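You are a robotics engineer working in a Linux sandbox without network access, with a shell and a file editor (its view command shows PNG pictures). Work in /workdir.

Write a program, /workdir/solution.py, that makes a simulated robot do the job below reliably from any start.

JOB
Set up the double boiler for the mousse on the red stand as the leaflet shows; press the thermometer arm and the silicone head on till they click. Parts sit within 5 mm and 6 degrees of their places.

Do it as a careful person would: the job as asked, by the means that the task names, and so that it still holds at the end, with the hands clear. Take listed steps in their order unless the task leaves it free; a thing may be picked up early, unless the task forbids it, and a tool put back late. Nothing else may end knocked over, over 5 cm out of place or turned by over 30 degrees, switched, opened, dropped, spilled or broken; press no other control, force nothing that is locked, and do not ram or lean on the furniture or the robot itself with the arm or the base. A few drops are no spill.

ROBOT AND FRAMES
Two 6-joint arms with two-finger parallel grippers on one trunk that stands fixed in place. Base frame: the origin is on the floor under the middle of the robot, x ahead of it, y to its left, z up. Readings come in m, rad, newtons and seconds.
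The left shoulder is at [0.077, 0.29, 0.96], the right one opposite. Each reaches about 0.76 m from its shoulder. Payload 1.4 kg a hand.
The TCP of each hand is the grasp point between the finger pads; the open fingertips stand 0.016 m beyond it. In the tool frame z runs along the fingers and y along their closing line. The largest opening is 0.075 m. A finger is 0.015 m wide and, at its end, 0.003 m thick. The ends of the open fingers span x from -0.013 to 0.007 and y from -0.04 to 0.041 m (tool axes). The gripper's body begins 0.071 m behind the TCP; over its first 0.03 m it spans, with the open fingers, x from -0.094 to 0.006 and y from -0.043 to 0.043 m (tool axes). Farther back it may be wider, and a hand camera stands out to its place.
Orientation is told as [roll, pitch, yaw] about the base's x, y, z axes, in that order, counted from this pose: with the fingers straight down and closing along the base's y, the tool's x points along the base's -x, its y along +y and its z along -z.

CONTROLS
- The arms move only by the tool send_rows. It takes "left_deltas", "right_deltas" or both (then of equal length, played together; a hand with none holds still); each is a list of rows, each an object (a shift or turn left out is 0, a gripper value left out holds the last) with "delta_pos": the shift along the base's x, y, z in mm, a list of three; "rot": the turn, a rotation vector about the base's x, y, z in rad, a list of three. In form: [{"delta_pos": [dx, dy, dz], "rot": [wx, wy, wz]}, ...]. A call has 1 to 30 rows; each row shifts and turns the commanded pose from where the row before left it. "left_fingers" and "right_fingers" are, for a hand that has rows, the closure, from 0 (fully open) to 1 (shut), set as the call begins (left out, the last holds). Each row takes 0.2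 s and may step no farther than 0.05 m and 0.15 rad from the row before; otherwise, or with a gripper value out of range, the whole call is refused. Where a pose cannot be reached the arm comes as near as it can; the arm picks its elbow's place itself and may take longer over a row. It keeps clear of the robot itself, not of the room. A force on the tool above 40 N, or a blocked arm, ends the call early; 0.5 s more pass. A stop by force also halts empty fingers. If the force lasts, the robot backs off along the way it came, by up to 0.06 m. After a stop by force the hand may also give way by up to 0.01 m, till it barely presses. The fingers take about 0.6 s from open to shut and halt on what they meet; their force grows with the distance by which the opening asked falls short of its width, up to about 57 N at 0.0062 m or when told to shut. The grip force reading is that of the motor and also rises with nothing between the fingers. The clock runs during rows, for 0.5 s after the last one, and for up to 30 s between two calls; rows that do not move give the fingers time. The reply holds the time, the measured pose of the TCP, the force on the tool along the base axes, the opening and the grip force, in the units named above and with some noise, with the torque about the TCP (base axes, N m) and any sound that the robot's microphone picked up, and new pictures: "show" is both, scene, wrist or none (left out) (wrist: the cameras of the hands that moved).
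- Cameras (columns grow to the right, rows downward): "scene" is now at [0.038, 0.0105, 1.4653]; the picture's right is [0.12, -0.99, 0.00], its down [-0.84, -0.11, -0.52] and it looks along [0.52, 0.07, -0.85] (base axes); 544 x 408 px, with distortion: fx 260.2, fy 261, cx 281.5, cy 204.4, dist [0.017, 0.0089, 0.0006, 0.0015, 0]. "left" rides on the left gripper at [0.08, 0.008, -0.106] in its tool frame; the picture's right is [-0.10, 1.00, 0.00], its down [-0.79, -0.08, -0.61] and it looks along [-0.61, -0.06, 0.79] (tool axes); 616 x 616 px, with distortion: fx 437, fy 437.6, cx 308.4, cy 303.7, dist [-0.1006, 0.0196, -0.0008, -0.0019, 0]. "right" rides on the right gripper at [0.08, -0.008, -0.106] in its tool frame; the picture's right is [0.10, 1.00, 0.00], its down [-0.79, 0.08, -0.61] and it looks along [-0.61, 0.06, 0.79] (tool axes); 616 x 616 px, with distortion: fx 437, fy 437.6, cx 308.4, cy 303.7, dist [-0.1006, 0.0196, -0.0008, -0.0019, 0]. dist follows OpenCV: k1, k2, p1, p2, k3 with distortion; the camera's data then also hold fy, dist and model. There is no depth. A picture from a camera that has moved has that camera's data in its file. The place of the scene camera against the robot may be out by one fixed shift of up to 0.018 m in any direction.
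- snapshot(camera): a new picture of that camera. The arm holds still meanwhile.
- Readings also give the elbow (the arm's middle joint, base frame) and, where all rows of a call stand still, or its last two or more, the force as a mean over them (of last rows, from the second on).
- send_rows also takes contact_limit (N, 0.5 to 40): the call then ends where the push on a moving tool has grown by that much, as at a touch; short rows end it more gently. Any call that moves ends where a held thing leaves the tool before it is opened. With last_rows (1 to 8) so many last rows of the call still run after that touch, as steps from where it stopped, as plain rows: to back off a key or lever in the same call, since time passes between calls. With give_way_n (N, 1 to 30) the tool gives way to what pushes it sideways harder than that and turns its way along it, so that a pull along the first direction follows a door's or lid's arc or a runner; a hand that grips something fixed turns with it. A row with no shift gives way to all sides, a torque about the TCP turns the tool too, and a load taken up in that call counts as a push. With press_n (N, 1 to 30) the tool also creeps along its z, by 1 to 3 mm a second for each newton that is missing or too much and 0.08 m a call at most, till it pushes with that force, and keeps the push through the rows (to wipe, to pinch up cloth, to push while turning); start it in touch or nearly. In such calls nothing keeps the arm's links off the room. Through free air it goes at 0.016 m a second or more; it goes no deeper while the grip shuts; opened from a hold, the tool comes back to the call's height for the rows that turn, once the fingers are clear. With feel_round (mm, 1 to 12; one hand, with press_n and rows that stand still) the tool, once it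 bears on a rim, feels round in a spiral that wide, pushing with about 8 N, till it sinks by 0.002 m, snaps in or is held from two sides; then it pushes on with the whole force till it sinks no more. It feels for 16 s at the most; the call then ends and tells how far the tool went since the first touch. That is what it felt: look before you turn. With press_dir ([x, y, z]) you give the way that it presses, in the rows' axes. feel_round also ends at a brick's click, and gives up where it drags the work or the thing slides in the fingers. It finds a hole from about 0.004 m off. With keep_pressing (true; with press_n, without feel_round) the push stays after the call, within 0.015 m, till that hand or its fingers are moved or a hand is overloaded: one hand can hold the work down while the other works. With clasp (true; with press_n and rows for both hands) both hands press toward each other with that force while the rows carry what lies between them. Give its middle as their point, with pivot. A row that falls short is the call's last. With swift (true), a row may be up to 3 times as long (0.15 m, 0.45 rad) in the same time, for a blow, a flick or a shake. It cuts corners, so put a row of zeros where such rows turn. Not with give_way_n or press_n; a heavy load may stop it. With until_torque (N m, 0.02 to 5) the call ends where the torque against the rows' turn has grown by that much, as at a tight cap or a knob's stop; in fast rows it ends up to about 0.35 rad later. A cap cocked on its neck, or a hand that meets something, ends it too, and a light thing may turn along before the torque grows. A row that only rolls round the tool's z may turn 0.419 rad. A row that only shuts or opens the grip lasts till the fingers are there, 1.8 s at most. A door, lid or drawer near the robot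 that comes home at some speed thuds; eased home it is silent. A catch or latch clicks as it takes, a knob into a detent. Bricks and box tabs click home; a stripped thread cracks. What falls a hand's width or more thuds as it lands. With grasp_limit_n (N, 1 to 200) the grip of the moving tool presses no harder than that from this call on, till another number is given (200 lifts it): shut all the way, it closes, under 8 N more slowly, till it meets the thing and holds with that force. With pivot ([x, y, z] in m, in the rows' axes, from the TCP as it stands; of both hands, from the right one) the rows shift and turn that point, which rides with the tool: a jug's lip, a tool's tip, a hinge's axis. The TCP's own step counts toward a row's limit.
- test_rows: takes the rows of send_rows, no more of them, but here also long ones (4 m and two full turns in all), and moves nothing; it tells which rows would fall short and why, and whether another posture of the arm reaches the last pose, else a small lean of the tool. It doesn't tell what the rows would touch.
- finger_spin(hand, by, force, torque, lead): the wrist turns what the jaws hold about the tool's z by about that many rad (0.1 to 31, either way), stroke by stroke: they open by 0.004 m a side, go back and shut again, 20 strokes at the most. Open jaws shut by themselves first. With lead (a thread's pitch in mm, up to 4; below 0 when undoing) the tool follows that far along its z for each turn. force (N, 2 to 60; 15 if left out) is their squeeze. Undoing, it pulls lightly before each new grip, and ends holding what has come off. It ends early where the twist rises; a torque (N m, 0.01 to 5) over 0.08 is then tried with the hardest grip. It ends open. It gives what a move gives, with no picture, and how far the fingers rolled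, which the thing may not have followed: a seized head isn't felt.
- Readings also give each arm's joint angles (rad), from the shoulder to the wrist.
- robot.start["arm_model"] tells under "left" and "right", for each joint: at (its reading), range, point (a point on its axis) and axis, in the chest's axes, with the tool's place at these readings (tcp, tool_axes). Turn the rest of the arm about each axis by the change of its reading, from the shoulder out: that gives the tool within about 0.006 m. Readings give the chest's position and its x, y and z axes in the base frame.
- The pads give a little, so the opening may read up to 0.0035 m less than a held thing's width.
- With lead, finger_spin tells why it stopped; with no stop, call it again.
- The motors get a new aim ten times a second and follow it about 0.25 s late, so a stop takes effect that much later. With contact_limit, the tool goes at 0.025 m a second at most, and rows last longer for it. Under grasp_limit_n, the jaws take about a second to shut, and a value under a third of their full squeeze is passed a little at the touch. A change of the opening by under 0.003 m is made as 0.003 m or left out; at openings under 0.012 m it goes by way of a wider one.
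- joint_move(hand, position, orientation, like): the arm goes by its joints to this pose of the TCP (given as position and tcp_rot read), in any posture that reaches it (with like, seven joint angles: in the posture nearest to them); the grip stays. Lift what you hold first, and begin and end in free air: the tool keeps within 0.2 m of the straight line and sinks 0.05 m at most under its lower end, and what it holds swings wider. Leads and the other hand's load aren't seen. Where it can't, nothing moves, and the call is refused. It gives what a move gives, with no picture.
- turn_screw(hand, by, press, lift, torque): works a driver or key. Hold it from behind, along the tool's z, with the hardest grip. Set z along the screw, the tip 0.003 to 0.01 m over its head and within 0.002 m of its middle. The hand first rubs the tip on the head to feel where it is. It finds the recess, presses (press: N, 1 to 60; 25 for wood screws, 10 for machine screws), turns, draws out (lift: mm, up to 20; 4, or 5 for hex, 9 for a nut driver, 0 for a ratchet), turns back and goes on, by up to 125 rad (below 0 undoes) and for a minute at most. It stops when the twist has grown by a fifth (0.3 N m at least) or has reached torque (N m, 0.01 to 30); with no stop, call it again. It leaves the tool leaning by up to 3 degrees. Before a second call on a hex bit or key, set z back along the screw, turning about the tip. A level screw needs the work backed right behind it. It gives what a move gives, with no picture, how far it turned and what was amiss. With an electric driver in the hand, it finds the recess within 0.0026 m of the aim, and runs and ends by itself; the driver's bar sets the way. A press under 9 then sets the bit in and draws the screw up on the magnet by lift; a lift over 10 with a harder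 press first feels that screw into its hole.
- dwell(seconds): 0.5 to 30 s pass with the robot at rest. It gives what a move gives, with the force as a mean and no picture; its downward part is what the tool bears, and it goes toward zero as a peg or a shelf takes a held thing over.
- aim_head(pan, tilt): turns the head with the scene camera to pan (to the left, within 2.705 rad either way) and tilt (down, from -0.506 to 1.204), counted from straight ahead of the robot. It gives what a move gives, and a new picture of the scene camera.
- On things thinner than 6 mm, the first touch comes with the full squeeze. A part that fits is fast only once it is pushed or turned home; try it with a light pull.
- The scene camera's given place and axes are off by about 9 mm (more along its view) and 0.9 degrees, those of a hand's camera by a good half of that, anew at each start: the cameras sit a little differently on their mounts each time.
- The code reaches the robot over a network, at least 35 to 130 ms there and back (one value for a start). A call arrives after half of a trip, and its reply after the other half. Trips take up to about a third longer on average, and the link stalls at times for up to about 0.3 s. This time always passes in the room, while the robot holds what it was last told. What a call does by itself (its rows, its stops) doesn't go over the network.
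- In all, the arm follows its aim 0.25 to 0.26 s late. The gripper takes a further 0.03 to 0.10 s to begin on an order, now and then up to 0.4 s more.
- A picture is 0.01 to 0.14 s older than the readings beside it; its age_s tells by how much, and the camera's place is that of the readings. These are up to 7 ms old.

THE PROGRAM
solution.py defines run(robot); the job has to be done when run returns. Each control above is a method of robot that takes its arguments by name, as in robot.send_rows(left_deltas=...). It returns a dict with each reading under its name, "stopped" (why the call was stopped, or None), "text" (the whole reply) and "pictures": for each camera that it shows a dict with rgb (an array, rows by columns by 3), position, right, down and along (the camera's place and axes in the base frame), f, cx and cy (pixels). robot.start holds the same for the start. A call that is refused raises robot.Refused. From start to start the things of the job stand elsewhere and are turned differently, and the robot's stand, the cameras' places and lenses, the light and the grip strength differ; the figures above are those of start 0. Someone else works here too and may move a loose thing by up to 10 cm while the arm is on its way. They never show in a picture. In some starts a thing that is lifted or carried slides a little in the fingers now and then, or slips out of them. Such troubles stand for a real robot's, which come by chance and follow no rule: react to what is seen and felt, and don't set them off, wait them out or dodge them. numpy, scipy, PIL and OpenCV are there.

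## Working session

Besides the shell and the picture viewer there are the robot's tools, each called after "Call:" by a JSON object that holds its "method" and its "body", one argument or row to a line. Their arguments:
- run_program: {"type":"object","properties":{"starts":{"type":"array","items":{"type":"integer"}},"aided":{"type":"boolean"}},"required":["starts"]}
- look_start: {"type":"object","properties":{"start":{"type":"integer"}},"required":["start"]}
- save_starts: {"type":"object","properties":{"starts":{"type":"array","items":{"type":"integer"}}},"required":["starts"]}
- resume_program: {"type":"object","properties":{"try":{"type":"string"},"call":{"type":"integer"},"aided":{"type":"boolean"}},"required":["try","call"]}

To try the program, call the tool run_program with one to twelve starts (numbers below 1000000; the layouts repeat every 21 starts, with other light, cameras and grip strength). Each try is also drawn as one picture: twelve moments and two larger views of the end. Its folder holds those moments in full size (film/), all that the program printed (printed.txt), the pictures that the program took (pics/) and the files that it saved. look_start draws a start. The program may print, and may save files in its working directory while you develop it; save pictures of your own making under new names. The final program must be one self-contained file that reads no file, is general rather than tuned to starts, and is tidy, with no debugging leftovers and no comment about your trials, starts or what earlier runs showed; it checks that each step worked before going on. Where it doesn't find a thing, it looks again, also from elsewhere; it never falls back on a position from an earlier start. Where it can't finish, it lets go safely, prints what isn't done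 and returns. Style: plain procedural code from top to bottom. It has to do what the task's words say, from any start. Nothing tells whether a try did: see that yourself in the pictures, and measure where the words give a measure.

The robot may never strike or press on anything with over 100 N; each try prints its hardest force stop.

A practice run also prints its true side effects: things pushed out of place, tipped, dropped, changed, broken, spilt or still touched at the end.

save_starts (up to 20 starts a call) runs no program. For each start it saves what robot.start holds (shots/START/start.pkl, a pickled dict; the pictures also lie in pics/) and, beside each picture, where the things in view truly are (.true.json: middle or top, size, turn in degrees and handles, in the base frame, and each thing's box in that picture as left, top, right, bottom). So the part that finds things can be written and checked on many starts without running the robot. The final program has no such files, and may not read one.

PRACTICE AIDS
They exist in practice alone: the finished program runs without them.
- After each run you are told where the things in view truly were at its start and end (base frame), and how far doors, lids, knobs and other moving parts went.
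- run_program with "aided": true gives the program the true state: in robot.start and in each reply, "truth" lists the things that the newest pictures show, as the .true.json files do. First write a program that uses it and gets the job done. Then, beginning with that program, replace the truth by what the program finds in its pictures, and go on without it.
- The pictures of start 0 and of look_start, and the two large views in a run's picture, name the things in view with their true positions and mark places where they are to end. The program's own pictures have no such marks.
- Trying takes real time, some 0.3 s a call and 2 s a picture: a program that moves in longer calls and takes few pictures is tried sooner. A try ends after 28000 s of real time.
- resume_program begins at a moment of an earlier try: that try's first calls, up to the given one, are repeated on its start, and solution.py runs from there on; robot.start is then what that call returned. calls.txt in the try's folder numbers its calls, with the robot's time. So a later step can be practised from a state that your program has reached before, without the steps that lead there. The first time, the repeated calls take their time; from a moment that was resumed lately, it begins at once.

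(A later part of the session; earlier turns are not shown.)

```bash
cd /workdir; cat src/30_state.py src/40_vision.py
```

```text
# ---------------------------------------------------------------- what is known, and how well

# An arm's 30 entries in the filter: per joint its zero, its chance error, its give under load
# and its backlash; then the shift of its camera on the mount.
ZERO, CHANCE, GIVE, BACKLASH, MOUNT = np.arange(30).reshape(5, 6)
CHANCE_SPREAD = np.array([1.0, 1.2, 1.5, 2, 2, 2]) / 1000
ARM_USUAL = np.r_[np.zeros(12), 0, 4, 4, 0, 0, 0, 2.5, 1, 0.3, 0.3, 1.2, 1.2, np.zeros(6)] / 1000
ARM_SPREAD = np.r_[17, 32, 38, 42, 22, 42, 1000 * CHANCE_SPREAD, 0.1, 3, 4, 15, 10, 10,
                   0.7, 0.7, 0.8, 1, 0.8, 0.8, 3, 3, 5.5, 6, 6, 6] / 1000
SCENE = np.arange(60, 66)
SCENE_SPREAD = np.array([8, 8, 12, 12, 12, 12]) / 1000


def new_world(robot):
    kinds = catalogue()
    w = SimpleNamespace(robot=robot, rng=np.random.default_rng(0), steps=leaflet_steps(), arms={}, things={},
                        clutter=0.15, left_limit=0.42, greys={"scene": [], "left": [], "right": []}, heard="", mishaps=[])
    for i, hand in enumerate(SIDE):
        q = joints_for(hand, read_tool(robot.start, hand))
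        mount = inverse(read_tool(robot.start, hand)) @ read_camera(robot.start["pictures"][hand])
        w.arms[hand] = SimpleNamespace(at=30 * i, q=q, aim=q, slack=np.zeros(6), bias=np.zeros(6),
                                       friction=FRICTION.copy(), mount=mount, width=OPEN, held=None, bound=[])
    for i, name in enumerate(kinds):
        w.things[name] = SimpleNamespace(name=name, kind=kinds[name], at=66 + 6 * i + np.arange(6),
                                         pose=None, hand=None, on_stand=False, missed=False, lost=False, merits=[], heading=X,
                                         seen=0, handled=False, clicked=False, pressed=False, allowed=0.64)
    w.x = np.r_[ARM_USUAL, ARM_USUAL, np.zeros(6 + 6 * len(kinds))]
    w.P = np.diag(np.r_[ARM_SPREAD, ARM_SPREAD, SCENE_SPREAD, np.ones(6 * len(kinds))] ** 2)
    take_readings(w, robot.start)
    return w


def read_tool(reply, hand):
    R = Rotation.from_euler("xyz", reply[hand + "_tcp_rot"]).as_matrix()
    return frame(reply[hand + "_position"], R @ np.diag([-1.0, 1, -1]))


def read_camera(shot):
    return frame(shot["position"], Rotation.from_matrix(np.c_[shot["right"], shot["down"], shot["along"]]).as_matrix())


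def take_readings(w, reply):
    """Notes where the arms have got to; the farther an arm went, the more its chance errors are new."""
    w.heard += str(reply.get("heard", ""))
    for hand, arm in w.arms.items():
        q = joints_for(hand, read_tool(reply, hand))
        moved = np.maximum(np.abs(q - arm.q) - 0.001, 0)
        kept = np.exp(-np.minimum(moved / 0.03, 0.15) - np.linalg.norm(moved) / 0.6)
        i = arm.at + CHANCE
        w.x[i] *= kept
        w.P[i] *= kept[:, None]
        w.P[:, i] *= kept
        w.P[i, i] += (1 - kept ** 2) * CHANCE_SPREAD ** 2
        arm.slack = np.clip(arm.slack + (q - arm.q) / 0.003, -1, 1)
        arm.q, arm.width = q, reply[hand + "_width"]
    return reply


def aim_here(w, reply):
    """Aims both arms at where they were read to be, so that their aims are known."""
    for hand in SIDE:
        w.arms[hand].aim = joints_for(hand, read_tool(reply, hand))
        with suppress(w.robot.Refused):
            take_readings(w, w.robot.joint_move(hand=hand, position=reply[hand + "_position"],
                                                orientation=reply[hand + "_tcp_rot"], like=reply[hand + "_joint angles"]))


def send(w, rows, **options):
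    """Plays rows for one or both hands; the reply also tells whether all of them were played."""
    reply = take_readings(w, w.robot.send_rows(**{hand + "_deltas": rows[hand] for hand in rows}, **options))
    reply["whole"] = not reply["stopped"] and "out of reach" not in reply["text"]
    if not reply["whole"]:
        aim_here(w, reply)
    return reply


def weight_torque(hand, q):
    points, axes, T = joint_frames(hand, q)
    middles = np.vstack([(points[1:4] + points[2:5]) / 2, points[4], apply(T, [-0.04, 0, -0.09])])
    levers = np.einsum("jlk,jk->jl", middles - points[:, None], np.cross(axes, UP))
    return 9.81 * np.triu(levers, -1) @ LINK_MASS


def joint_error(w, hand, q, slack):
    x = w.x[w.arms[hand].at:]
    return x[ZERO] + x[CHANCE] + x[GIVE] * weight_torque(hand, q) - x[BACKLASH] * slack


def true_joints(w, hand):
    arm = w.arms[hand]
    return arm.q + joint_error(w, hand, arm.q, arm.slack)


def tool_pose(w, hand):
    return forward(hand, true_joints(w, hand))


def tool_sway(w, hand):
    """How the tool moves with each entry of the filter."""
    arm = w.arms[hand]
    J = jacobian(hand, true_joints(w, hand), np.zeros(3))
    sway = np.zeros((6, len(w.x)))
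    sway[:, arm.at:arm.at + 24] = np.hstack([J, J, J * weight_torque(hand, arm.q), -J * arm.slack])
    return sway


def camera_mount(w, hand):
    return w.arms[hand].mount @ twist(w.x[w.arms[hand].at + MOUNT])


def camera_pose(w, pic):
    if pic.camera == "scene":
        return pic.told @ twist(w.x[SCENE])
    return tool_pose(w, pic.camera) @ camera_mount(w, pic.camera)


def camera_sway(w, pic):
    on_hand = pic.camera in SIDE
    sway = tool_sway(w, pic.camera) if on_hand else np.zeros((6, len(w.x)))
    sway[:, w.arms[pic.camera].at + MOUNT if on_hand else SCENE] = adjoint(camera_pose(w, pic))
    return sway


def pose_of(w, thing):
    """A thing's frame in the room. It is kept against the tool that holds it or the stand that bears it."""
    if thing.hand:
        return tool_pose(w, thing.hand) @ thing.pose
    return w.things["stand"].pose @ thing.pose if thing.on_stand else thing.pose


def middle_of(w, thing):
    return apply(pose_of(w, thing), thing.kind.middle)


def thing_sway(w, thing):
    sway = tool_sway(w, thing.hand) if thing.hand else np.zeros((6, len(w.x)))
    for moved in [thing] + [w.things["stand"]] * thing.on_stand:
        sway[:, moved.at] = adjoint(pose_of(w, moved))
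    return sway


def known(w):
    return [thing for thing in w.things.values()
            if thing.pose is not None and not (thing.on_stand and w.things["stand"].pose is None)]


def doubt(T, about, axes, spread):
    """The covariance of a frame that may shift along the axes and turn round them about a point."""
    A = adjoint(inverse(T) @ frame(about, axes))
    return A @ np.diag(np.square(spread)) @ A.T


def set_pose(w, thing, T, covariance, hand=None):
    thing.pose, thing.hand = T, hand
    thing.on_stand = thing.missed = thing.lost = False
    if thing.name in w.steps and not hand:
        on_stand = inverse(w.things["stand"].pose) @ T
        if (np.abs(apply(on_stand, thing.kind.middle)[:2]) < [0.08, 0.165]).all():
            thing.pose, thing.on_stand = on_stand, True
    w.P[thing.at] = 0
    w.P[:, thing.at] = 0
    loosen(w, thing, covariance)


def loosen(w, thing, covariance):
    w.P[np.ix_(thing.at, thing.at)] += covariance


def correct(w, A, covariance, change, information):
    """The filter's step for a fit that moved a frame by `change`; A ties that frame to the entries."""
    PA = w.P @ A.T
    w.x += PA @ np.linalg.solve(covariance, change)
    w.P -= PA @ information @ np.linalg.solve(np.eye(6) + covariance @ information, PA.T)
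    w.P = (w.P + w.P.T) / 2
    for thing in known(w):
        thing.pose = thing.pose @ twist(w.x[thing.at])
    w.x[SCENE[-1] + 1:] = 0


def goal_of(w, thing):
    base, T = w.steps[thing.name]
    return pose_of(w, w.things[base]) @ T


def nearest_alike(thing, T, other):
    """Of the frames in which a thing looks as it does in T, the one that is nearest to another."""
    R, step = T[:3, :3].T @ other[:3, :3], 2 * np.pi / thing.kind.turns
    angle = np.arctan2(R[1, 0] - R[0, 1], R[0, 0] + R[1, 1])
    return T @ frame(R=rz(angle if thing.kind.turns > 10 else step * round(angle / step)))


def home_of(w, thing):
    return nearest_alike(thing, goal_of(w, thing), pose_of(w, thing))


def place_error(w, thing):
    """Shift of a part's middle and its turn, against its place."""
    T = inverse(home_of(w, thing)) @ pose_of(w, thing)
    return np.r_[apply(T, thing.kind.middle) - thing.kind.middle, untwist(T)[3:]]


def is_near(w, thing, aside, height, turn):
    error = place_error(w, thing)
    return np.linalg.norm(error[:2]) < aside and abs(error[2]) < height and np.linalg.norm(error[3:]) < turn


def sits(w, thing):
    """Whether a part has clicked, if it has to, and is within the allowed share of 5 mm and 6 degrees of its place."""
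    return is_near(w, thing, *thing.allowed * np.array([0.005, 0.005, np.radians(6)])) and thing.clicked == thing.kind.clicks
# ---------------------------------------------------------------- fitting outlines to pictures

WAYS = 12
BODY_ROW = 458


def tones(rgb):
    """Brightness, redness and blueness on a log scale, so that light and shade matter little."""
    mix = np.array([[1 / 3, 1, -0.4], [1 / 3, -1, -0.4], [1 / 3, 0, 0.8]], np.float32)
    return np.log(cv2.GaussianBlur(np.asarray(rgb, np.float32), (0, 0), 0.7) + 25) @ mix


def edge_distances(image):
    """For each direction of edge, every pixel's distance to the nearest such edge; and the grain in grey levels."""
    smooth = cv2.GaussianBlur(image, (0, 0), 0.7)
    gx, gy = cv2.Sobel(smooth, -1, 1, 0) / 8, cv2.Sobel(smooth, -1, 0, 1) / 8
    xx, yy, xy = (gx * gx).sum(2), (gy * gy).sum(2), (gx * gy).sum(2)
    strength, angle = np.sqrt(xx + yy) * np.exp(smooth[..., 0]), np.arctan2(2 * xy, xx - yy) / 2
    grain = max(np.median(np.linalg.norm(image - smooth, axis=2) * np.exp(smooth[..., 0])), 0.15)
    gx, gy = [(20 * strength * f(angle) / grain).astype(np.int16) for f in (np.cos, np.sin)]
    edge = cv2.Canny(gx, gy, 70, 115, L2gradient=True) > 0
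    maps = [~(edge & (np.abs(np.cos(angle - k * np.pi / WAYS)) > np.cos(0.3))) for k in range(WAYS)]
    return np.stack([cv2.distanceTransform(m.astype(np.uint8), cv2.DIST_L2, 3) for m in maps]), grain


def study(shot, camera):
    image = tones(shot["rgb"])[:None if camera == "scene" else BODY_ROW]
    far, grain = edge_distances(image)
    return SimpleNamespace(camera=camera, image=image, far=far, grain=grain, told=read_camera(shot), dist=shot["dist"],
                           focal=np.array([shot["f"], shot["fy"]]), centre=np.array([shot["cx"], shot["cy"]]))


def photograph(w, *cameras):
    """Pictures of the scene camera or of the hands' cameras, taken at rest together with fresh readings."""
    still = {"left" if camera == "scene" else camera: [{"delta_pos": [0, 0, 0]}] for camera in cameras}
    reply = send(w, still, show="scene" if "scene" in cameras else "wrist")
    return [study(reply["pictures"][camera], camera) for camera in cameras]


def project(pic, points):
    z = np.maximum(points[..., 2], 1e-3)
    x, y = points[..., 0] / z, points[..., 1] / z
    r = np.minimum(x * x + y * y, 3)
    k1, k2, p1, p2 = pic.dist[:4]
    scale = 1 + r * (k1 + k2 * r)
    return np.stack([x * scale + 2 * p1 * x * y + p2 * (r + 2 * x * x),
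                     y * scale + 2 * p2 * x * y + p1 * (r + 2 * y * y)], -1) * pic.focal + pic.centre


def behind(hulls, eye, points, grow, mouth=None):
    """Which points the hulls hide from the eye; a mouth (radius, height) lets it look inside."""
    hidden = np.zeros(len(points), bool)
    for faces in hulls:
        a, b = faces[:, :3] @ eye + faces[:, 3] - grow, points @ faces[:, :3].T + faces[:, 3] - grow
        i = np.flatnonzero(~((a > 0) & (b > 0)).any(1))
        share = a / (a - b[i] + 1e-12)
        hidden[i] |= np.where(a > 0, share, 0).max(1) < np.where(b[i] > 0, share, 1).min(1)
    if mouth:
        crossing = points + (eye - points) * (mouth[1] - points[:, 2:]) / (eye[2] - points[:, 2:])
        hidden &= (np.maximum(np.hypot(*points.T[:2]), np.hypot(*crossing.T[:2])) > mouth[0]) | (points[:, 2] < 0.002)
    return hidden


def blockers(w, pic, but=None):
    """The things, fingers and arms that may hide a thing from a camera, in its frame. Only large things show through glass."""
    to_camera = inverse(camera_pose(w, pic))
    shapes = [(shape, to_camera @ pose_of(w, thing), None if but and but.kind.glass else shape.mouth or shape.glass)
              for thing in known(w) for shape in [thing.kind]
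              if thing is not but and (not shape.glass or (but and but.kind.radius < 0.07))]
    balls = []
    for hand, arm in w.arms.items():
        shapes.append((finger_shape(round(arm.width, 3)), to_camera @ tool_pose(w, hand), None))
        if hand != pic.camera:
            balls.append(arm_balls(hand, true_joints(w, hand), tool_balls(hand, OPEN)[:23]))
    balls = np.vstack(balls)
    return shapes, np.c_[apply(to_camera, balls[:, :3]), balls[:, 3]]


def in_sight(pic, points, blocking=((), np.zeros((0, 4)))):
    pixels = project(pic, points)
    seen = (points[:, 2] > 0.02) & (pixels > 4).all(1) & (pixels < np.array(pic.image.shape[1::-1]) - 5).all(1)
    rays = unit(points)
    for shape, T, mouth in blocking[0]:
        near = seen & (np.linalg.norm(np.cross(rays, apply(T, shape.middle)), axis=1) < shape.radius + 0.06)
        seen[near] = ~behind(shape.screens, inverse(T)[:3, 3], apply(inverse(T), points[near]), 0.0007, mouth)
    middles, radii = blocking[1][:, :3], blocking[1][:, 3]
    along = rays @ middles.T
    covered = (along > 0) & (along < np.linalg.norm(points, axis=1)[:, None])
    return seen & ~(covered & ((middles ** 2).sum(1) - along ** 2 < radii ** 2)).any(1)


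def showing(shape, eye):
    """The edge samples that show from a place in the shape's frame; inner edges count for less than the outline."""
    edges = shape.edges
    toward = unit(eye - edges[:, :3])
    first, second = (toward * edges[:, 6:9]).sum(1), (toward * edges[:, 9:12]).sum(1)
    outline = (first > 0) != (second > 0)
    keep = outline | ((edges[:, 12] > 0) & (first > 0.12) & (second > 0.12))
    edges = edges[keep]
    edges[~outline[keep], 13] *= 0.4
    return edges[~behind(shape.hulls, eye, edges[:, :3], -0.0004, shape.mouth)]


def imaged(pic, edges, T):
    """Pixels, normals and lengths of edge samples, and how the pixels move with the frame."""
    points = apply(T, edges[:, :3])
    pixels = project(pic, points)
    D = np.stack([(project(pic, points + 1e-5 * T[:3, k]) - pixels) / 1e-5 for k in range(3)], -1)
    along = np.einsum("nij,nj->ni", D, edges[:, 3:6])
    moves = np.concatenate([D, np.cross(edges[:, None, :3], D)], 2)
    return pixels, unit(along) @ [[0, 1], [-1, 0]], np.linalg.norm(along, axis=1) * edges[:, 13], moves


def telling(normals, lengths, moves, covariance):
    """Shares of the samples in a score: those that alone pin some motion down count for more."""
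    J = np.einsum("ni,nij->nj", normals, moves)
    lever = lengths * (J @ np.linalg.inv(J.T @ (J * lengths[:, None]) / 300 + np.linalg.inv(covariance)) * J).sum(1)
    return 0.6 * lengths / lengths.sum() + 0.4 * lever / lever.sum()


def rough_fit(rng, pic, edges, T, covariance):
    """Searches the likely frames for the one whose outline lies nearest to edges of the same direction."""
    pixels, normals, lengths, moves = imaged(pic, edges, T)
    k = np.searchsorted(np.cumsum(telling(normals, lengths, moves, covariance)), (np.arange(160) + 0.5) / 160)
    way = np.round(np.arctan2(normals[k, 1], normals[k, 0]) / np.pi * WAYS).astype(int) % WAYS
    L = np.linalg.cholesky(covariance)
    _, reach, modes = np.linalg.svd((moves[k] @ L).reshape(-1, 6) / np.sqrt(len(k)), full_matrices=False)
    L = L @ modes.T
    shifts = (moves[k] @ L).reshape(-1, 6).T
    tries = rng.normal(size=(int(np.clip(100 * reach[0], 300, 2000)), 6)) * (reach > reach[0] / 4)
    slack = max(reach[0] / 5, 1.5)
    while True:
        at = (pixels[k] + 0.5 + (tries @ shifts).reshape(len(tries), -1, 2)).astype(int)
        far = pic.far[way, np.clip(at[..., 1], 0, pic.far.shape[1] - 1), np.clip(at[..., 0], 0, pic.far.shape[2] - 1)]
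        score = (1 / (1 + (far / max(slack, 1.2)) ** 2)).mean(1) - 0.003 * (tries ** 2).sum(1)
        tries = np.repeat(tries[np.argsort(-score)[:30]], 12, 0)
        if slack < 0.5:
            return T @ twist(L @ tries[0])
        tries[1:] += rng.normal(size=tries[1:].shape) * np.minimum(0.6 * slack / (reach + 1e-9), 0.6)
        slack *= 0.8


def nearest_edges(pic, pixels, normals, reach):
    """How far along each normal the likeliest edge lies; far out where there is none."""
    steps = np.arange(-reach - 1, reach + 1.01, 0.5)
    profile = 0
    for aside in (-1.5, 0, 1.5):
        at = ((pixels + aside * normals @ [[0, 1], [-1, 0]])[:, None] + steps[:, None] * normals[:, None]).astype("f4")
        profile = profile + cv2.remap(pic.image, at, None, cv2.INTER_CUBIC, borderMode=cv2.BORDER_REPLICATE) / 3
    change = profile[:, 2:] - profile[:, :-2]
    light = np.exp(profile[:, 1:-1, 0])
    slope = np.linalg.norm(change, axis=2) * light
    crisp = np.linalg.norm(change[:, 1:-1] - change.mean(1, keepdims=True), axis=2) * light[:, 1:-1]
    a, b, c, steps = slope[:, :-2], slope[:, 1:-1], slope[:, 2:], steps[2:-2]
    merit = ((b >= a) & (b > c) & (crisp > 3.5 * pic.grain)) * np.sqrt(b / light[:, 1:-1]) / (1 + (2 * steps / reach) ** 2)
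    best = np.arange(len(pixels)), merit.argmax(1)
    a, b, c = a[best], b[best], c[best]
    return np.where(merit[best] > 0, steps[best[1]] + 0.25 * (a - c) / np.minimum(a - 2 * b + c, -1e-9), 99)


def fine_fit(pic, edges, T, expected, covariance):
    """Draws an outline onto the edges beside it; gives the frame, the share that matches and what was learnt."""
    prior = np.linalg.inv(covariance)
    for reach in (4, 3, 2, 2):
        pixels, normals, lengths, moves = imaged(pic, edges, T)
        J = np.einsum("ni,nij->nj", normals, moves)
        offsets = nearest_edges(pic, pixels, normals, reach)
        step, change = np.zeros(6), untwist(inverse(expected) @ T)
        for _ in range(4):
            weighted = J.T * lengths / 10 / (1 + ((offsets - J @ step) / (0.35 * reach)) ** 2) ** 2
            step = np.linalg.solve(weighted @ J + prior, weighted @ offsets - prior @ change)
        T = T @ twist(step)
    change = untwist(inverse(expected) @ T)
    hits = np.clip(1.6 - np.abs(offsets - J @ step), 0, 1)
    by_direction = np.linalg.solve((normals.T * lengths) @ normals + np.eye(2), (normals.T * lengths * hits) @ normals)
    hits *= telling(normals, lengths, moves, covariance)
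    return SimpleNamespace(T=T, change=change, information=weighted @ J, surprise=change @ prior @ change, hits=hits,
                           pixels=pixels, match=hits.sum(), weakest=np.linalg.eigvals(by_direction).real.min())


def fit(rng, pic, shape, expected, covariance, blocking=((), np.zeros((0, 4))), tries=2, least=0.25):
    """The best fit of a shape near an expected frame (camera axes), or None if too little of it is in sight."""
    def sighted(T):
        edges = showing(shape, inverse(T)[:3, 3])
        seen = in_sight(pic, apply(T, edges[:, :3]), blocking)
        return edges[seen], edges[seen, 13].sum() / edges[:, 13].sum()

    edges, share = sighted(expected)
    if share < least:
        return None
    fits = [(fine_fit(pic, edges, expected, expected, covariance), share)]
    for _ in range(tries):
        if max(found.match for found, _ in fits) > 0.9:
            break
        T = rough_fit(rng, pic, edges, expected, covariance)
        there, share = sighted(T)
        if share > 0.7 * least:
            fits.append((fine_fit(pic, there, rough_fit(rng, pic, there, T, covariance / 9), expected, covariance), share))
    best, best.share = max(fits, key=lambda pair: pair[0].match - 0.004 * pair[0].surprise)
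    return best


def sighting(w, pic, thing, leeway=0, **options):
    """Fits a thing where the filter expects it, with more leeway if given."""
    pose, camera = pose_of(w, thing), camera_pose(w, pic)
    A = adjoint(inverse(pose)) @ (thing_sway(w, thing) - camera_sway(w, pic))
    middle = apply(pose, thing.kind.middle)
    blur = np.linalg.norm(middle - camera[:3, 3]) * 0.35 / pic.focal[0]
    axes = turn_onto(UP, unit(middle - camera[:3, 3]))
    spread = [blur, blur, blur * (2 + 0.12 / thing.kind.radius)] + [0.001 + blur / thing.kind.radius] * 3
    covariance = A @ w.P @ A.T + doubt(pose, middle, axes, spread) + leeway
    found = fit(w.rng, pic, thing.kind, inverse(camera) @ pose, covariance, blockers(w, pic, thing), **options)
    if found:
        found.A, found.covariance = A, covariance
    return found


def seek_held(w, pic, thing, leeway):
    """Searches a hand's picture for what it holds, in case that has slid or swung far in the fingers. True if so."""
    before, fits = thing.pose, []
    for slip in w.rng.normal(0, [0.015, 0.002, 0.008, 0.15, 0.15, 0.15], (70, 6)):
        thing.pose = frame(FINGERTIP) @ twist(slip) @ frame(-FINGERTIP) @ before
        for least in (0.4, 0.55, 0.68):
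            found = sighting(w, pic, thing, leeway, tries=1)
            if not found or found.match < least:
                break
            thing.pose = thing.pose @ twist(found.change)
        else:
            fits.append((found.match + found.weakest, thing.pose))
    merit, pose = max(fits, key=lambda pair: pair[0], default=(0, None))
    thing.pose = pose if merit > 1.3 else before
    loosen(w, thing, leeway * (merit > 1.3))
    return merit > 1.3


def observe(w, pic, thing, leeway=None, **options):
    """Takes a picture's word on a thing. Gives the share of it that is in sight, below zero if it is not there.

    With leeway, the thing is taken to have moved within it if it then fits clearly better.
    """
    found = sighting(w, pic, thing, **options)
    if found is None:
        return 0
    if leeway is not None and (found.match < 0.85 or found.surprise > 15):
        moved = sighting(w, pic, thing, leeway, **options)
        gain = 0.05 + 0.03 / moved.share - 0.004 * found.surprise
        if moved.match > max(thing.kind.match + 0.05, found.match + gain) and moved.surprise < 35:
            found = moved
            loosen(w, thing, leeway)
    if found.match < thing.kind.match or found.surprise > 35:
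        if leeway is not None and thing.hand == pic.camera and seek_held(w, pic, thing, leeway):
            return observe(w, pic, thing, **options)
        return -found.share * np.clip(10 * (thing.kind.match - found.match), 0.3, 1)
    correct(w, found.A, found.covariance, found.change, found.information)
    return found.share * (found.weakest > 0.3)


def observe_fingers(w, pic):
    """Learns from the outline of the fingers how a hand's camera sits on its mount."""
    arm = w.arms[pic.camera]
    mount = camera_mount(w, pic.camera)
    A = np.zeros((6, len(w.x)))
    A[:, arm.at + MOUNT] = -adjoint(mount)
    covariance = A @ w.P @ A.T + np.diag([0.0003] * 3 + [0.006] * 3) ** 2
    found = fit(w.rng, pic, finger_shape(round(arm.width, 3)), inverse(mount), covariance, tries=8)
    if found and found.match > 0.6:
        correct(w, A, covariance, found.change, found.information)
        return True
    return False
```

```bash
cd /workdir; cat src/50_plan.py src/60_motion.py
```

```text
# ---------------------------------------------------------------- keeping clear

@lru_cache(maxsize=None)
def tool_balls(hand, width):
    """Balls (x, y, z, radius) that cover the gripper and its camera, in the tool's frame."""
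    balls = [(92, 9 * SIDE[hand], -121, 27), (55, 0, -121, 12), (20, 0, -121, 12)]
    balls += [(-44, 0, z, 37) for z in (-115, -140, -166, -190)]
    balls += [(x, y, -85, 20) for x in (-81, -56, -32, -7) for y in (-35, -12, 12, 35)]
    roots = [(x, 12.5, -56, 10) for x in range(-77, 0, 12)] + [(x, 19, -48, 3.5) for x in range(-84, -30, 12)]
    roots += [(-84, 6, -48, 3.5), (-72, 6, -48, 3.5)]
    balls += [(x, side * (500 * width + y), z, r) for x, y, z, r in roots for side in (1, -1)]
    for z in (14.3, 9, 2, -5, -13, -22, -32, -44):
        front, back, inner, outer = [np.interp(z, FINGER[:, 0], column) for column in FINGER.T[1:]]
        for share in np.linspace(0, 1, int((front - back) / 12) + 3):
            r = max(1.7, (outer - inner) / 2 * (1 - 0.5 * share))
            x = front - r + share * (back - front + 2 * r)
            balls += [(x, side * (500 * width + inner + r), z, r) for side in (1, -1)]
    return np.array(balls) / 1000


def load_balls(thing, in_tool):
    return np.c_[apply(in_tool, thing.kind.points), np.zeros(len(thing.kind.points))]


def moving_balls(w, hand):
    arm = w.arms[hand]
    balls = tool_balls(hand, arm.width)
    return np.vstack([balls, load_balls(arm.held, arm.held.pose)]) if arm.held else balls


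def arm_balls(hand, q, on_tool):
    """Balls that cover the arm's links, followed by those on the tool, in the room."""
    (_, shoulder, elbow, wrist, centre, _), axes, T = joint_frames(hand, q)
    crook = elbow + rz(-SIDE[hand] * q[0]) @ ry(q[1] + q[2]) @ [-0.06, 0, 0.03]
    middles = np.vstack([np.linspace(shoulder, elbow, 6)[3:], np.linspace(crook, wrist, 6),
                         centre + 0.062 * SIDE[hand] * axes[4], apply(T, on_tool[:, :3])])
    return np.c_[middles, np.r_[[0.05] * 3, [0.042] * 7, on_tool[:, 3]]]


def gather(solids):
    frames = np.array([T for T, _ in solids])
    return frames[:, :3, :3], frames[:, None, :3, 3], np.array([sizes for _, sizes in solids]).T[:, :, None]


def distances(room, points):
    """For each solid, how far each point is from it; below zero inside."""
    axes, middles, (half_x, half_y, half_z, corner, wall, padding) = room
    local = np.abs((points - middles) @ axes)
    x, y, z = local[..., 0] - half_x + corner, local[..., 1] - half_y + corner, local[..., 2] - half_z
    flat = np.sqrt(np.maximum(x, 0) ** 2 + np.maximum(y, 0) ** 2) + np.minimum(np.maximum(x, y), 0) - corner
    flat = np.maximum(flat, -flat - wall)
    d = np.sqrt(np.maximum(flat, 0) ** 2 + np.maximum(z, 0) ** 2) + np.minimum(np.maximum(flat, z), 0)
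    return d - padding


def solids_of(w, things):
    return [(pose @ T, sizes) for thing in things for pose in [pose_of(w, thing)] for T, sizes in thing.kind.solids]


def ball_solids(balls, padding):
    return [(frame(ball[:3]), np.array([0, 0, 0, 0, 10, ball[3] + padding])) for ball in balls]


def table_solid(rise=0.0):
    return box(2000, 3000, 0, 1000 * (TABLE + rise), 1100)


def supports(w):
    """The table and the boards that things may lie on."""
    return gather([table_solid()] + solids_of(w, [thing for thing in known(w) if thing.kind.flat]))


def surroundings(w, hand, skip=(), sink=0.0):
    """All that a hand has to keep clear of. Flat supports count as lower by `sink`: fingertips work close to them.

    The hands stay over the stretch that the things take up, since the room to the left of it is not surveyed.
    """
    solids = solids_of(w, [thing for thing in known(w) if thing.hand != hand and thing.name not in skip])
    solids.append(table_solid(w.clutter))
    solids = [(shifted(T, -sink * UP) if min(sizes[:2]) > 0.028 and sizes[4] > 1 else T, sizes) for T, sizes in solids]
    limit = 1000 * w.left_limit
    solids += [box(3000, 200, 0, 2000, 0, limit + 100), box(500, 200, 900, 1080, 0, limit + 50),
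               box(530, 860, 0, 858, -100, padding=16), drum(60, 0, 1600)]
    solids += [drum(r, 0, top, 60, 300 * side) for r, top in [(55, 1010), (80, 900)] for side in SIDE.values()]
    other = OTHER[hand]
    for q in [true_joints(w, other)] + w.arms[other].bound:
        solids += ball_solids(arm_balls(other, q, tool_balls(other, OPEN)[:7]), 0.015)
        T, sizes = box(125, 140, -110, 28, -44)
        solids.append((forward(other, q) @ T, sizes))
    return gather(solids)


def gaps(room, hand, q, on_tool):
    balls = arm_balls(hand, q, on_tool)
    return (distances(room, balls[:, :3]) - balls[:, 3]).min(1)


def clearance(room, hand, q, on_tool):
    return gaps(room, hand, q, on_tool).min()


def joint_range(w, hand):
    """The joints' ranges in true angles."""
    error = w.x[w.arms[hand].at + ZERO] + [0, 0.02, 0.02, 0, 0, 0]
    return LOWEST + np.where(np.arange(6) == 2, np.maximum(error, 0), error), HIGHEST + error


def strain(w, hand, q):
    """A cost that grows toward the ends of the joints' ranges and is endless beyond them."""
    lowest, highest = joint_range(w, hand)
    spare = np.minimum(q - lowest, highest - q)
    near = np.exp(-np.maximum(spare, 0) / [0.1, 0.1, 0.25, 0.08, 0.2, 0.08])
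    return np.where(spare.min(-1) > 0, (near + 3 * near ** 3) @ [2, 2, 4, 2, 2, 2], np.inf)


def within_range(w, hand, T):
    """Joint angles that bring the TCP to a frame's place; where the ranges forbid its turn, the tool leans."""
    lowest, highest = joint_range(w, hand)
    exact = joints_for(hand, T)
    q = np.clip(exact, lowest, highest)
    weights = np.array([1, 1, 1, 0.03, 0.03, 0.03])
    for _ in range(0 if np.array_equal(q, exact) else 8):
        now = forward(hand, q)
        error = np.r_[T[:3, 3] - now[:3, 3], untwist(T @ inverse(now))[3:]] * weights
        J = jacobian(hand, q) * weights[:, None] * ((q > lowest) & (q < highest))
        q = np.clip(q + np.linalg.solve(J.T @ J + 1e-3 * np.eye(6), J.T @ error), lowest, highest)
    return q


def over(w, hand, T, way, height, balls):
    """A posture that has the tool off a frame by a height, or by less if that stretches the arm or is too close."""
    room = surroundings(w, hand)
    while True:
        q = within_range(w, hand, shifted(T, height * way))
        height -= 0.01
        if height < HOVER or w.arms[hand].held or (q[2] > 0.56 and clearance(room, hand, q, balls) > 0.012):
            return q


def route(w, hand, goal):
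    """Joint angles, one set a row, that lead to the goal round all that is known; slow where the way is narrow."""
    arm = w.arms[hand]
    room, balls, start = surroundings(w, hand), moving_balls(w, hand), true_joints(w, hand)
    ends = np.array([forward(hand, q)[:3, 3] for q in (start, goal)])
    end_gaps = np.array([gaps(room, hand, q, balls) for q in (start, goal)]) - 0.003
    level = arm.held.pose[:3, 2] if arm.held and arm.held.kind.vessel else None
    tilt = 0 if level is None else 0.15 + max(np.arccos(min(forward(hand, q)[2, :3] @ level, 1)) for q in (start, goal))

    def gap_at(q, margin):
        T, gap = forward(hand, q), gaps(room, hand, q, balls)
        need = (end_gaps + 8 * margin * np.linalg.norm(T[:3, 3] - ends, axis=1, keepdims=True)).min(0)
        clear = (gap >= np.minimum(need, margin)).all()
        return gap.min() if clear and (level is None or T[2, :3] @ level > np.cos(tilt)) else None

    def leg(a, b, margin):
        rows, share = [], 0.0
        while share < 1:
            q = a + share * (b - a)
            gap = gap_at(q, margin)
            if gap is None:
                return None
            ahead = arm_balls(hand, q + 0.001 * (b - a), balls) - arm_balls(hand, q, balls)
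            speed = 1000 * np.linalg.norm(ahead, axis=1).max()
            spin = np.linalg.norm(jacobian(hand, q)[3:] @ (b - a))
            share += 1 / max(speed / np.clip(0.6 * gap, 0.012, 0.045), spin / 0.13, np.abs(b - a).max() / 0.16, 1)
            rows.append(a + min(share, 1) * (b - a))
        return rows

    for margin, count, wild in [(0.03, 0, 0), (0.03, 40, 0), (0.025, 80, 0.4), (0.02, 120, 1), (0.012, 200, 1)]:
        nodes = [start, goal]
        for i in range(count):
            q = start + [0, 1, w.rng.random()][i % 3] * (goal - start)
            T = forward(hand, q + i % 2 * wild * w.rng.normal(0, [0, 0, 0, 0.4, 0.3, 0.7]))
            if level is not None:
                T = turned(T, turn_onto(T[:3, :3] @ level, UP), T[:3, 3])
            aside = w.rng.normal([-0.02, 0], 0.06) * min(i // 6 / 5, 1.5)
            q = within_range(w, hand, shifted(T, [*aside, w.rng.uniform(0.02, 0.2 + 0.15 * wild)]))
            if gap_at(q, margin) is not None:
                nodes.append(q)
        nodes = np.array(nodes)
        lengths = np.linalg.norm((nodes[:, None] - nodes) * [1, 1, 1, 0.6, 0.5, 0.4], axis=2) + 0.05
        legs = {}
        while len(legs) < 250:
            before = dijkstra(lengths, indices=0, return_predecessors=True)[1]
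            if before[1] < 0:
                break
            pairs = [(before[1], 1)]
            while pairs[0][0]:
                pairs.insert(0, (before[pairs[0][0]], pairs[0][0]))
            for a, b in pairs:
                if (a, b) not in legs:
                    legs[a, b] = leg(nodes[a], nodes[b], margin)
                if legs[a, b] is None:
                    lengths[a, b] = lengths[b, a] = 0
                    break
            else:
                return sum([legs[pair] for pair in pairs], [])
    raise Setback(f"no free way for the {hand} hand")


# ---------------------------------------------------------------- choosing a grip

HOVER = 0.035
HELD = -1


def alike(thing):
    """The turns about its z that leave a thing looking the same."""
    return np.array([frame(R=rz(2 * np.pi * i / thing.kind.turns)) for i in range(thing.kind.turns)])


def raised(frames, by):
    frames = frames.copy()
    frames[..., 2, 3] += by
    return frames


def work_rooms(w, thing, later=False):
    """What each hand has to keep clear of when it handles a thing: now, or when the steps before it are done."""
    view = SimpleNamespace(**vars(w))
    view.things = {name: SimpleNamespace(**vars(other)) for name, other in w.things.items()}
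    view.arms = {hand: SimpleNamespace(**{**vars(arm), "q": parked(hand, 1.06)}) for hand, arm in w.arms.items()}
    for name in list(w.steps)[:list(w.steps).index(thing.name) if later else 0]:
        view.things[name].pose, view.things[name].on_stand = goal_of(view, view.things[name]), False
    return {hand: surroundings(view, hand, [thing.name], sink=0.008) for hand in SIDE}, goal_of(view, thing)


def parked(hand, height=1.15):
    return joints_for(hand, frame([0.36, 0.31 * SIDE[hand], height], ry(np.pi - 0.85)))


def grip_of(w, thing, i):
    """One of a thing's grips by its number; HELD is the one that it really has in the fingers."""
    if i == HELD:
        return SimpleNamespace(**{**vars(w.arms[thing.hand].grip), "tool": inverse(thing.pose)})
    return thing.kind.grips[i]


def holds(w, rooms, thing, pose, rise, choices, least=0.002):
    """For each choice of hand and grip, the best way to have the thing so at a pose. What has gone wrong costs more."""
    poses = pose @ alike(thing)
    found = {}
    for hand, i in choices:
        grip = grip_of(w, thing, i)
        tools = poses @ grip.tool
        q = joints_for(hand, tools)
        costs = np.maximum(strain(w, hand, q), strain(w, hand, joints_for(hand, raised(tools, rise))))
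        costs += 0.1 * q[:, 5] ** 2 + 0.3 * (q[:, 4] - np.pi / 2) ** 2 + 6 * tools[:, 2, 1] ** 2
        costs += sum(10 * np.exp(-(((tools - T) * [2, 2, 2, 40]) ** 2).sum((1, 2))) for T in w.mishaps)
        best = 1e3
        for k in np.argsort(costs):
            if costs[k] >= best:
                break
            gap = clearance(rooms[hand], hand, q[k], tool_balls(hand, grip.width + 0.008))
            cost = costs[k] + 10 * np.exp(-gap / 0.004)
            if gap > least and cost < best:
                best = cost
                found[hand, i] = SimpleNamespace(cost=cost + grip.cost / 2, pose=poses[k], gap=gap)
    return found


def cheapest(first, second):
    """The choice of hand and grip that serves best at both ends, and its cost."""
    costs = {choice: first[choice].cost + second[choice].cost for choice in first if choice in second}
    choice = min(costs, key=costs.get, default=None)
    return choice, costs.get(choice, np.inf)


def lying(kind, rest, yaw, x, y, floor=TABLE):
    """The frame of a thing that lies on a level floor with its middle over x, y."""
    R = rz(yaw) @ ry(np.radians(rest))
    middle = R @ kind.middle
    return frame([x - middle[0], y - middle[1], floor - (kind.edges[:, :3] @ R[2]).min()], R)


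def free_poses(w, thing, rest, proposed, count=300):
    """Poses in which a thing could be laid down: those proposed that are free, and more on bare table between the others."""
    others = gather(solids_of(w, [other for other in known(w) if other is not thing]))
    poses = [pose for pose in proposed
             if abs(tilt_of(pose) - rest) < 10 and distances(others, apply(pose, thing.kind.points)).min() > -0.003]
    for _ in range(30 * count):
        pose = lying(thing.kind, rest, w.rng.uniform(-np.pi, np.pi), w.rng.uniform(0.25, 0.65), w.rng.uniform(-0.4, 0.45))
        points = apply(pose, thing.kind.points)
        inside = (points[:, :2] @ w.table[:, :2].T + w.table[:, 2]).max() < 0
        if inside and distances(others, points * [1, 1, 0] + TABLE * UP).min() > 0.01:
            poses.append(pose)
            if len(poses) == count:
                break
    return poses


def all_choices(thing, serves=None):
    return [(hand, i) for hand in SIDE for i, grip in enumerate(thing.kind.grips) if not serves or serves(thing, grip)]


def can_put(thing, grip):
    return grip.final


def can_press(thing, grip):
    return thing.kind.clicks and np.linalg.norm(grip.centre[:2]) < 0.025


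def least_cost(ways):
    return min([way.cost for way in ways.values()], default=100)


def ways_to_pick(w, thing, later=False, serves=None):
    if thing.hand:
        return {(thing.hand, HELD): SimpleNamespace(cost=0, pose=pose_of(w, thing), gap=0)}
    rooms, pose, choices = work_rooms(w, thing, later)[0], pose_of(w, thing), all_choices(thing, serves)
    return holds(w, rooms, thing, pose, 0.015, choices) or holds(w, rooms, thing, pose, 0, choices, -0.004)


def ways_to_put(w, thing, later=False, as_held=False):
    (rooms, goal), choices = work_rooms(w, thing, later), all_choices(thing, can_put)
    if as_held:
        choices = [(thing.hand, HELD)] if can_put(thing, w.arms[thing.hand].grip) else []
    return (holds(w, rooms, thing, goal, thing.kind.lead + 0.01, choices)
            or holds(w, rooms, thing, goal, thing.kind.lead, choices, -0.005))


def new_move(w, thing, choice, way, stop=None):
    return SimpleNamespace(hand=choice[0], grip=grip_of(w, thing, choice[1]), start=way.pose, gap=way.gap, stop=stop)


def choose_move(w, thing, early=False, planned=None):
    """Hand and grip with which to take a thing to its place if one grip serves, else to a stop on the way.

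    An early move always ends at a stop. A thing that lies upside down is turned over stop by stop.
    """
    rooms, later = work_rooms(w, thing)[0], work_rooms(w, thing, early)[0]
    picks, puts = ways_to_pick(w, thing), ways_to_put(w, thing, early)
    if not thing.hand and not (picks and puts):
        raise Setback(f"no grip reaches the {thing.name}" + (" in its place" if picks else ""))
    choice, best = cheapest(picks, {} if early else ways_to_put(w, thing, as_held=True) if thing.hand else puts)
    stop, detour = None, 3
    if best > detour + 3 + least_cost(picks) + least_cost(puts):
        for rank, rest in enumerate(thing.kind.stops):
            downs = -ry(np.radians(rest))[2] @ alike(thing)[:, :3, :3]
            ranked = [[c for c in sorted(ways, key=lambda c: ways[c].cost)
                       if (downs @ grip_of(w, thing, c[1]).tool[:3, 2]).max() > 0.55] for ways in (picks, {} if rank else puts)]
            if not ranked[0] or best < 40 * rank:
                continue
            for pose in free_poses(w, thing, rest, [thing.first] + ([] if planned is None else [planned])):
                tried = [set(ways[:3] + [ways[i] for i in w.rng.permutation(len(ways))[:6]]) for ways in ranked]
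                stops = holds(w, rooms, thing, pose, 0.015, tried[0])
                first, cost = cheapest(picks, stops)
                cost += 4 * np.linalg.norm(pose[:2, 3] - middle_of(w, thing)[:2])
                if cost + detour < best:
                    onward = cheapest(holds(w, later, thing, pose, 0.03, tried[1], 0.006), puts)[1]
                    cost += detour + min(onward, 40 * (rank + 1))
                    if cost < best:
                        choice, best, stop = first, cost, stops[first].pose
    if choice is None:
        raise Setback(f"no way to bring the {thing.name} to its place")
    return new_move(w, thing, choice, picks[choice], stop)


def choose_press(w, thing):
    """A grip in which to press home a part that sits loosely on its place, or None."""
    loose = not thing.pressed and is_near(w, thing, 0.005, 0.7 * thing.kind.lead, 0.2)
    picks = ways_to_pick(w, thing, serves=can_press) if loose else {}
    choice = cheapest(picks, picks)[0]
    return choice and new_move(w, thing, choice, picks[choice])


def order_chunks(w):
    """Fills the chunks' places in the order that leaves the fingers the most room."""
    names = [name for name in w.steps if name.startswith("chunk")]

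    def cost(places):
        w.steps.update(zip(names, places))
        return sum(least_cost(ways_to_put(w, w.things[name], True)) ** 2 for name in names)

    w.steps.update(zip(names, min(permutations([w.steps[name] for name in names]), key=cost)))


# ---------------------------------------------------------------- moving the soft arms

def load_lead(w, hand, q, push, carried):
    """How far the motors' aim must lie off a posture to carry the held thing and to push down by `push` newtons."""
    thing = w.arms[hand].held
    if not thing:
        return np.zeros(6)
    middle, foot = apply(forward(hand, q) @ thing.pose, [thing.kind.middle, np.zeros(3)])
    weight = 9.81 * thing.kind.mass * carried
    return (weight * jacobian(hand, q, middle)[2] - push * jacobian(hand, q, foot)[2]) / STIFFNESS


def drive(w, hand, path, push=0.0, carried=1.0, **options):
    """Takes an arm through true joint angles, each joint led by what its friction asks. False if it was stopped."""
    arm = w.arms[hand]
    last, way, slack, aims = true_joints(w, hand), np.zeros(6), arm.slack, [arm.aim]
    free_run = np.maximum(0.003 - w.x[arm.at + BACKLASH], 0.001)
    for q, force in zip(path, np.broadcast_to(push, len(path))):
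        way = np.clip(way + (q - last) / 0.0022, -1, 1)
        slack = np.clip(slack + (q - last) / free_run, -1, 1)
        lead = load_lead(w, hand, q, force, carried)
        burden = np.eye(6)[1] * (weight_torque(hand, q) - 8.5) / 1000
        friction = arm.friction + 1.75 * burden
        lead += arm.bias - 0.55 * burden + (np.clip(lead, -friction, friction) if force > 5 else friction * way)
        aim = np.clip(q - joint_error(w, hand, q, slack) + lead, LOWEST - [0, 0, 0.12, 0.045, 0.05, 0.05], HIGHEST + 0.04)
        step = untwist(inverse(forward(hand, aims[-1])) @ forward(hand, aim))
        pieces = int(max(np.linalg.norm(step[:3]) / 0.047, np.linalg.norm(step[3:]) / 0.143)) + 1
        aims += list(np.linspace(aims[-1], aim, pieces + 1)[1:])
        last = q
    frames = [forward(hand, aim) for aim in aims]
    rows = [{"delta_pos": (1000 * (b - a)[:3, 3]).tolist(), "rot": untwist(b @ inverse(a))[3:].tolist()}
            for a, b in zip(frames, frames[1:])]
    for i in range(0, len(rows), 30):
        if not send(w, {hand: rows[i:i + 30]}, **options)["whole"]:
            return False
    arm.aim, arm.way = aims[-1], way
    return True


def drive_freely(w, hand, path, **options):
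    """A move through free air; where it ends tells how the joints' friction is hereabouts.

    How far a nearly straight arm is stretched varies by chance, so that part of the shortfall tells nothing.
    """
    arm = w.arms[hand]
    if not drive(w, hand, path + path[-1:], **options):
        return False
    short, elbow = path[-1] - true_joints(w, hand), path[-1][2]
    chance = 0.019 / np.sin(elbow - 0.24) * (elbow < 1.2)
    short = np.clip(short - STRETCH * np.clip(STRETCH @ short, -chance, chance), -0.03, 0.03)
    arm.bias = np.clip(arm.bias + 0.35 * short, -MOST_BIAS, MOST_BIAS)
    arm.friction = np.clip(arm.friction + 0.2 * short * arm.way, 0.6 * FRICTION, 2 * FRICTION)
    return True


def line(w, hand, T, step=0.008):
    """Joint angles along the straight way to a tool frame."""
    now = tool_pose(w, hand)
    change = untwist(inverse(now) @ T)
    count = int(max(np.linalg.norm(change[:3]) / step, np.linalg.norm(change[3:]) / (8 * step))) + 1
    return [within_range(w, hand, now @ twist(change * (i + 1) / count)) for i in range(count)]


def miss(w, hand, T, point):
    """How far a point of the tool is from where the frame T would have it."""
    return apply(tool_pose(w, hand), point) - apply(T, point)


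def settle(w, hand, T, point, play, height=0.002, relent=0.125):
    """Nudges the tool toward a frame until a point on it is within `play` of its place sideways, asking less each time."""
    arm, goal = w.arms[hand], within_range(w, hand, T)
    before, far_off = (arm.bias, arm.friction), 0
    for i in range(8):
        off = miss(w, hand, T, point)
        turn = np.linalg.norm(untwist(inverse(forward(hand, goal)) @ tool_pose(w, hand))[3:])
        if max(np.linalg.norm(off[:2]) / play, abs(off[2]) / height, turn / (0.01 + 5 * play)) < 1 + i * relent:
            return True
        far_off = far_off + 1 if np.linalg.norm(off) > 0.005 else 0
        if far_off > 3 or not drive_freely(w, hand, line(w, hand, T)):
            break
    arm.bias, arm.friction = before
    return np.linalg.norm(miss(w, hand, T, point)) < 3 * play + 0.001


def closure(hand, width):
    return {hand + "_fingers": float(np.clip(1 - width / OPEN, 0, 1))}


def check_hold(w, hand):
    arm = w.arms[hand]
    if arm.held and arm.width < min(arm.grip.width - 0.002, 0.6 * arm.hold_width):
        thing, arm.held = arm.held, None
        set_pose(w, thing, pose_of(w, thing), 0)
        thing.missed = thing.lost = True
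        raise Setback(f"the {thing.name} slipped out of the fingers")


def travel(w, hand, goal, **options):
    """Takes an arm to a posture round all obstacles; the other arm makes room first if it has to."""
    other = OTHER[hand]
    far_off = np.abs(true_joints(w, other) - parked(other)).max() > 0.2
    for _ in range(3):
        try:
            path = route(w, hand, goal)
        except Setback:
            if not far_off or w.arms[other].held:
                raise
            far_off = False
            drive_freely(w, other, route(w, other, parked(other)))
            continue
        arrived = drive_freely(w, hand, path, **options)
        check_hold(w, hand)
        if arrived:
            return
    raise Setback(f"the {hand} arm was stopped on its way")


def park(w, hand):
    if np.abs(true_joints(w, hand) - parked(hand)).max() > 0.2 and not w.arms[hand].held:
        travel(w, hand, parked(hand))


def viewpoints(w, hand, point, distance, slant, liking=None, but=()):
    """The best posture from which a hand's camera has a free view of a point, and its cost.

    distance and slant (from straight above) are ranges; liking adds a cost by direction and posture.
    """
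    count = 2500
    around, slant = w.rng.uniform(-np.pi, np.pi, count), w.rng.uniform(*slant, count)
    turns = Rotation.from_euler("ZYZ", np.c_[around, np.pi - slant, w.rng.uniform(-np.pi, np.pi, count)]).as_matrix()
    rays, cameras = turns[:, :, 2], np.tile(np.eye(4), (count, 1, 1))
    cameras[:, :3, :3] = turns @ rx(-0.3)
    cameras[:, :3, 3] = point - rays * w.rng.uniform(*distance, (count, 1))
    q = joints_for(hand, cameras @ inverse(camera_mount(w, hand)))
    costs = strain(w, hand, q) + 0.4 * np.linalg.norm(q - true_joints(w, hand), axis=1)
    costs += liking(rays, q) if liking else 0
    room, other = surroundings(w, hand), OTHER[hand]
    sight = gather(solids_of(w, [thing for thing in known(w) if thing.name not in but])
                   + ball_solids(arm_balls(other, true_joints(w, other), tool_balls(other, w.arms[other].width)), 0))
    for k in np.argsort(costs)[:400]:
        if np.isfinite(costs[k]) and clearance(room, hand, q[k], tool_balls(hand, OPEN)) > 0.035:
            way = np.linspace(point - 0.03 * rays[k], cameras[k, :3, 3], 40)
            if w.clutter or distances(sight, way).min() > 0.004:
                return q[k], costs[k]
    return None, np.inf


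def look(w, hands, point, distance, slant, **options):
    """Takes the best placed of the hands to where it sees a point, and gives its picture (None if there is none)."""
    views = {hand: viewpoints(w, hand, point, distance, slant, **options) for hand in hands if not w.arms[hand].held}
    hand = min(views, key=lambda h: views[h][1])
    if views[hand][0] is None:
        return None
    travel(w, hand, views[hand][0], **closure(hand, OPEN))
    return photograph(w, hand)[0]
```

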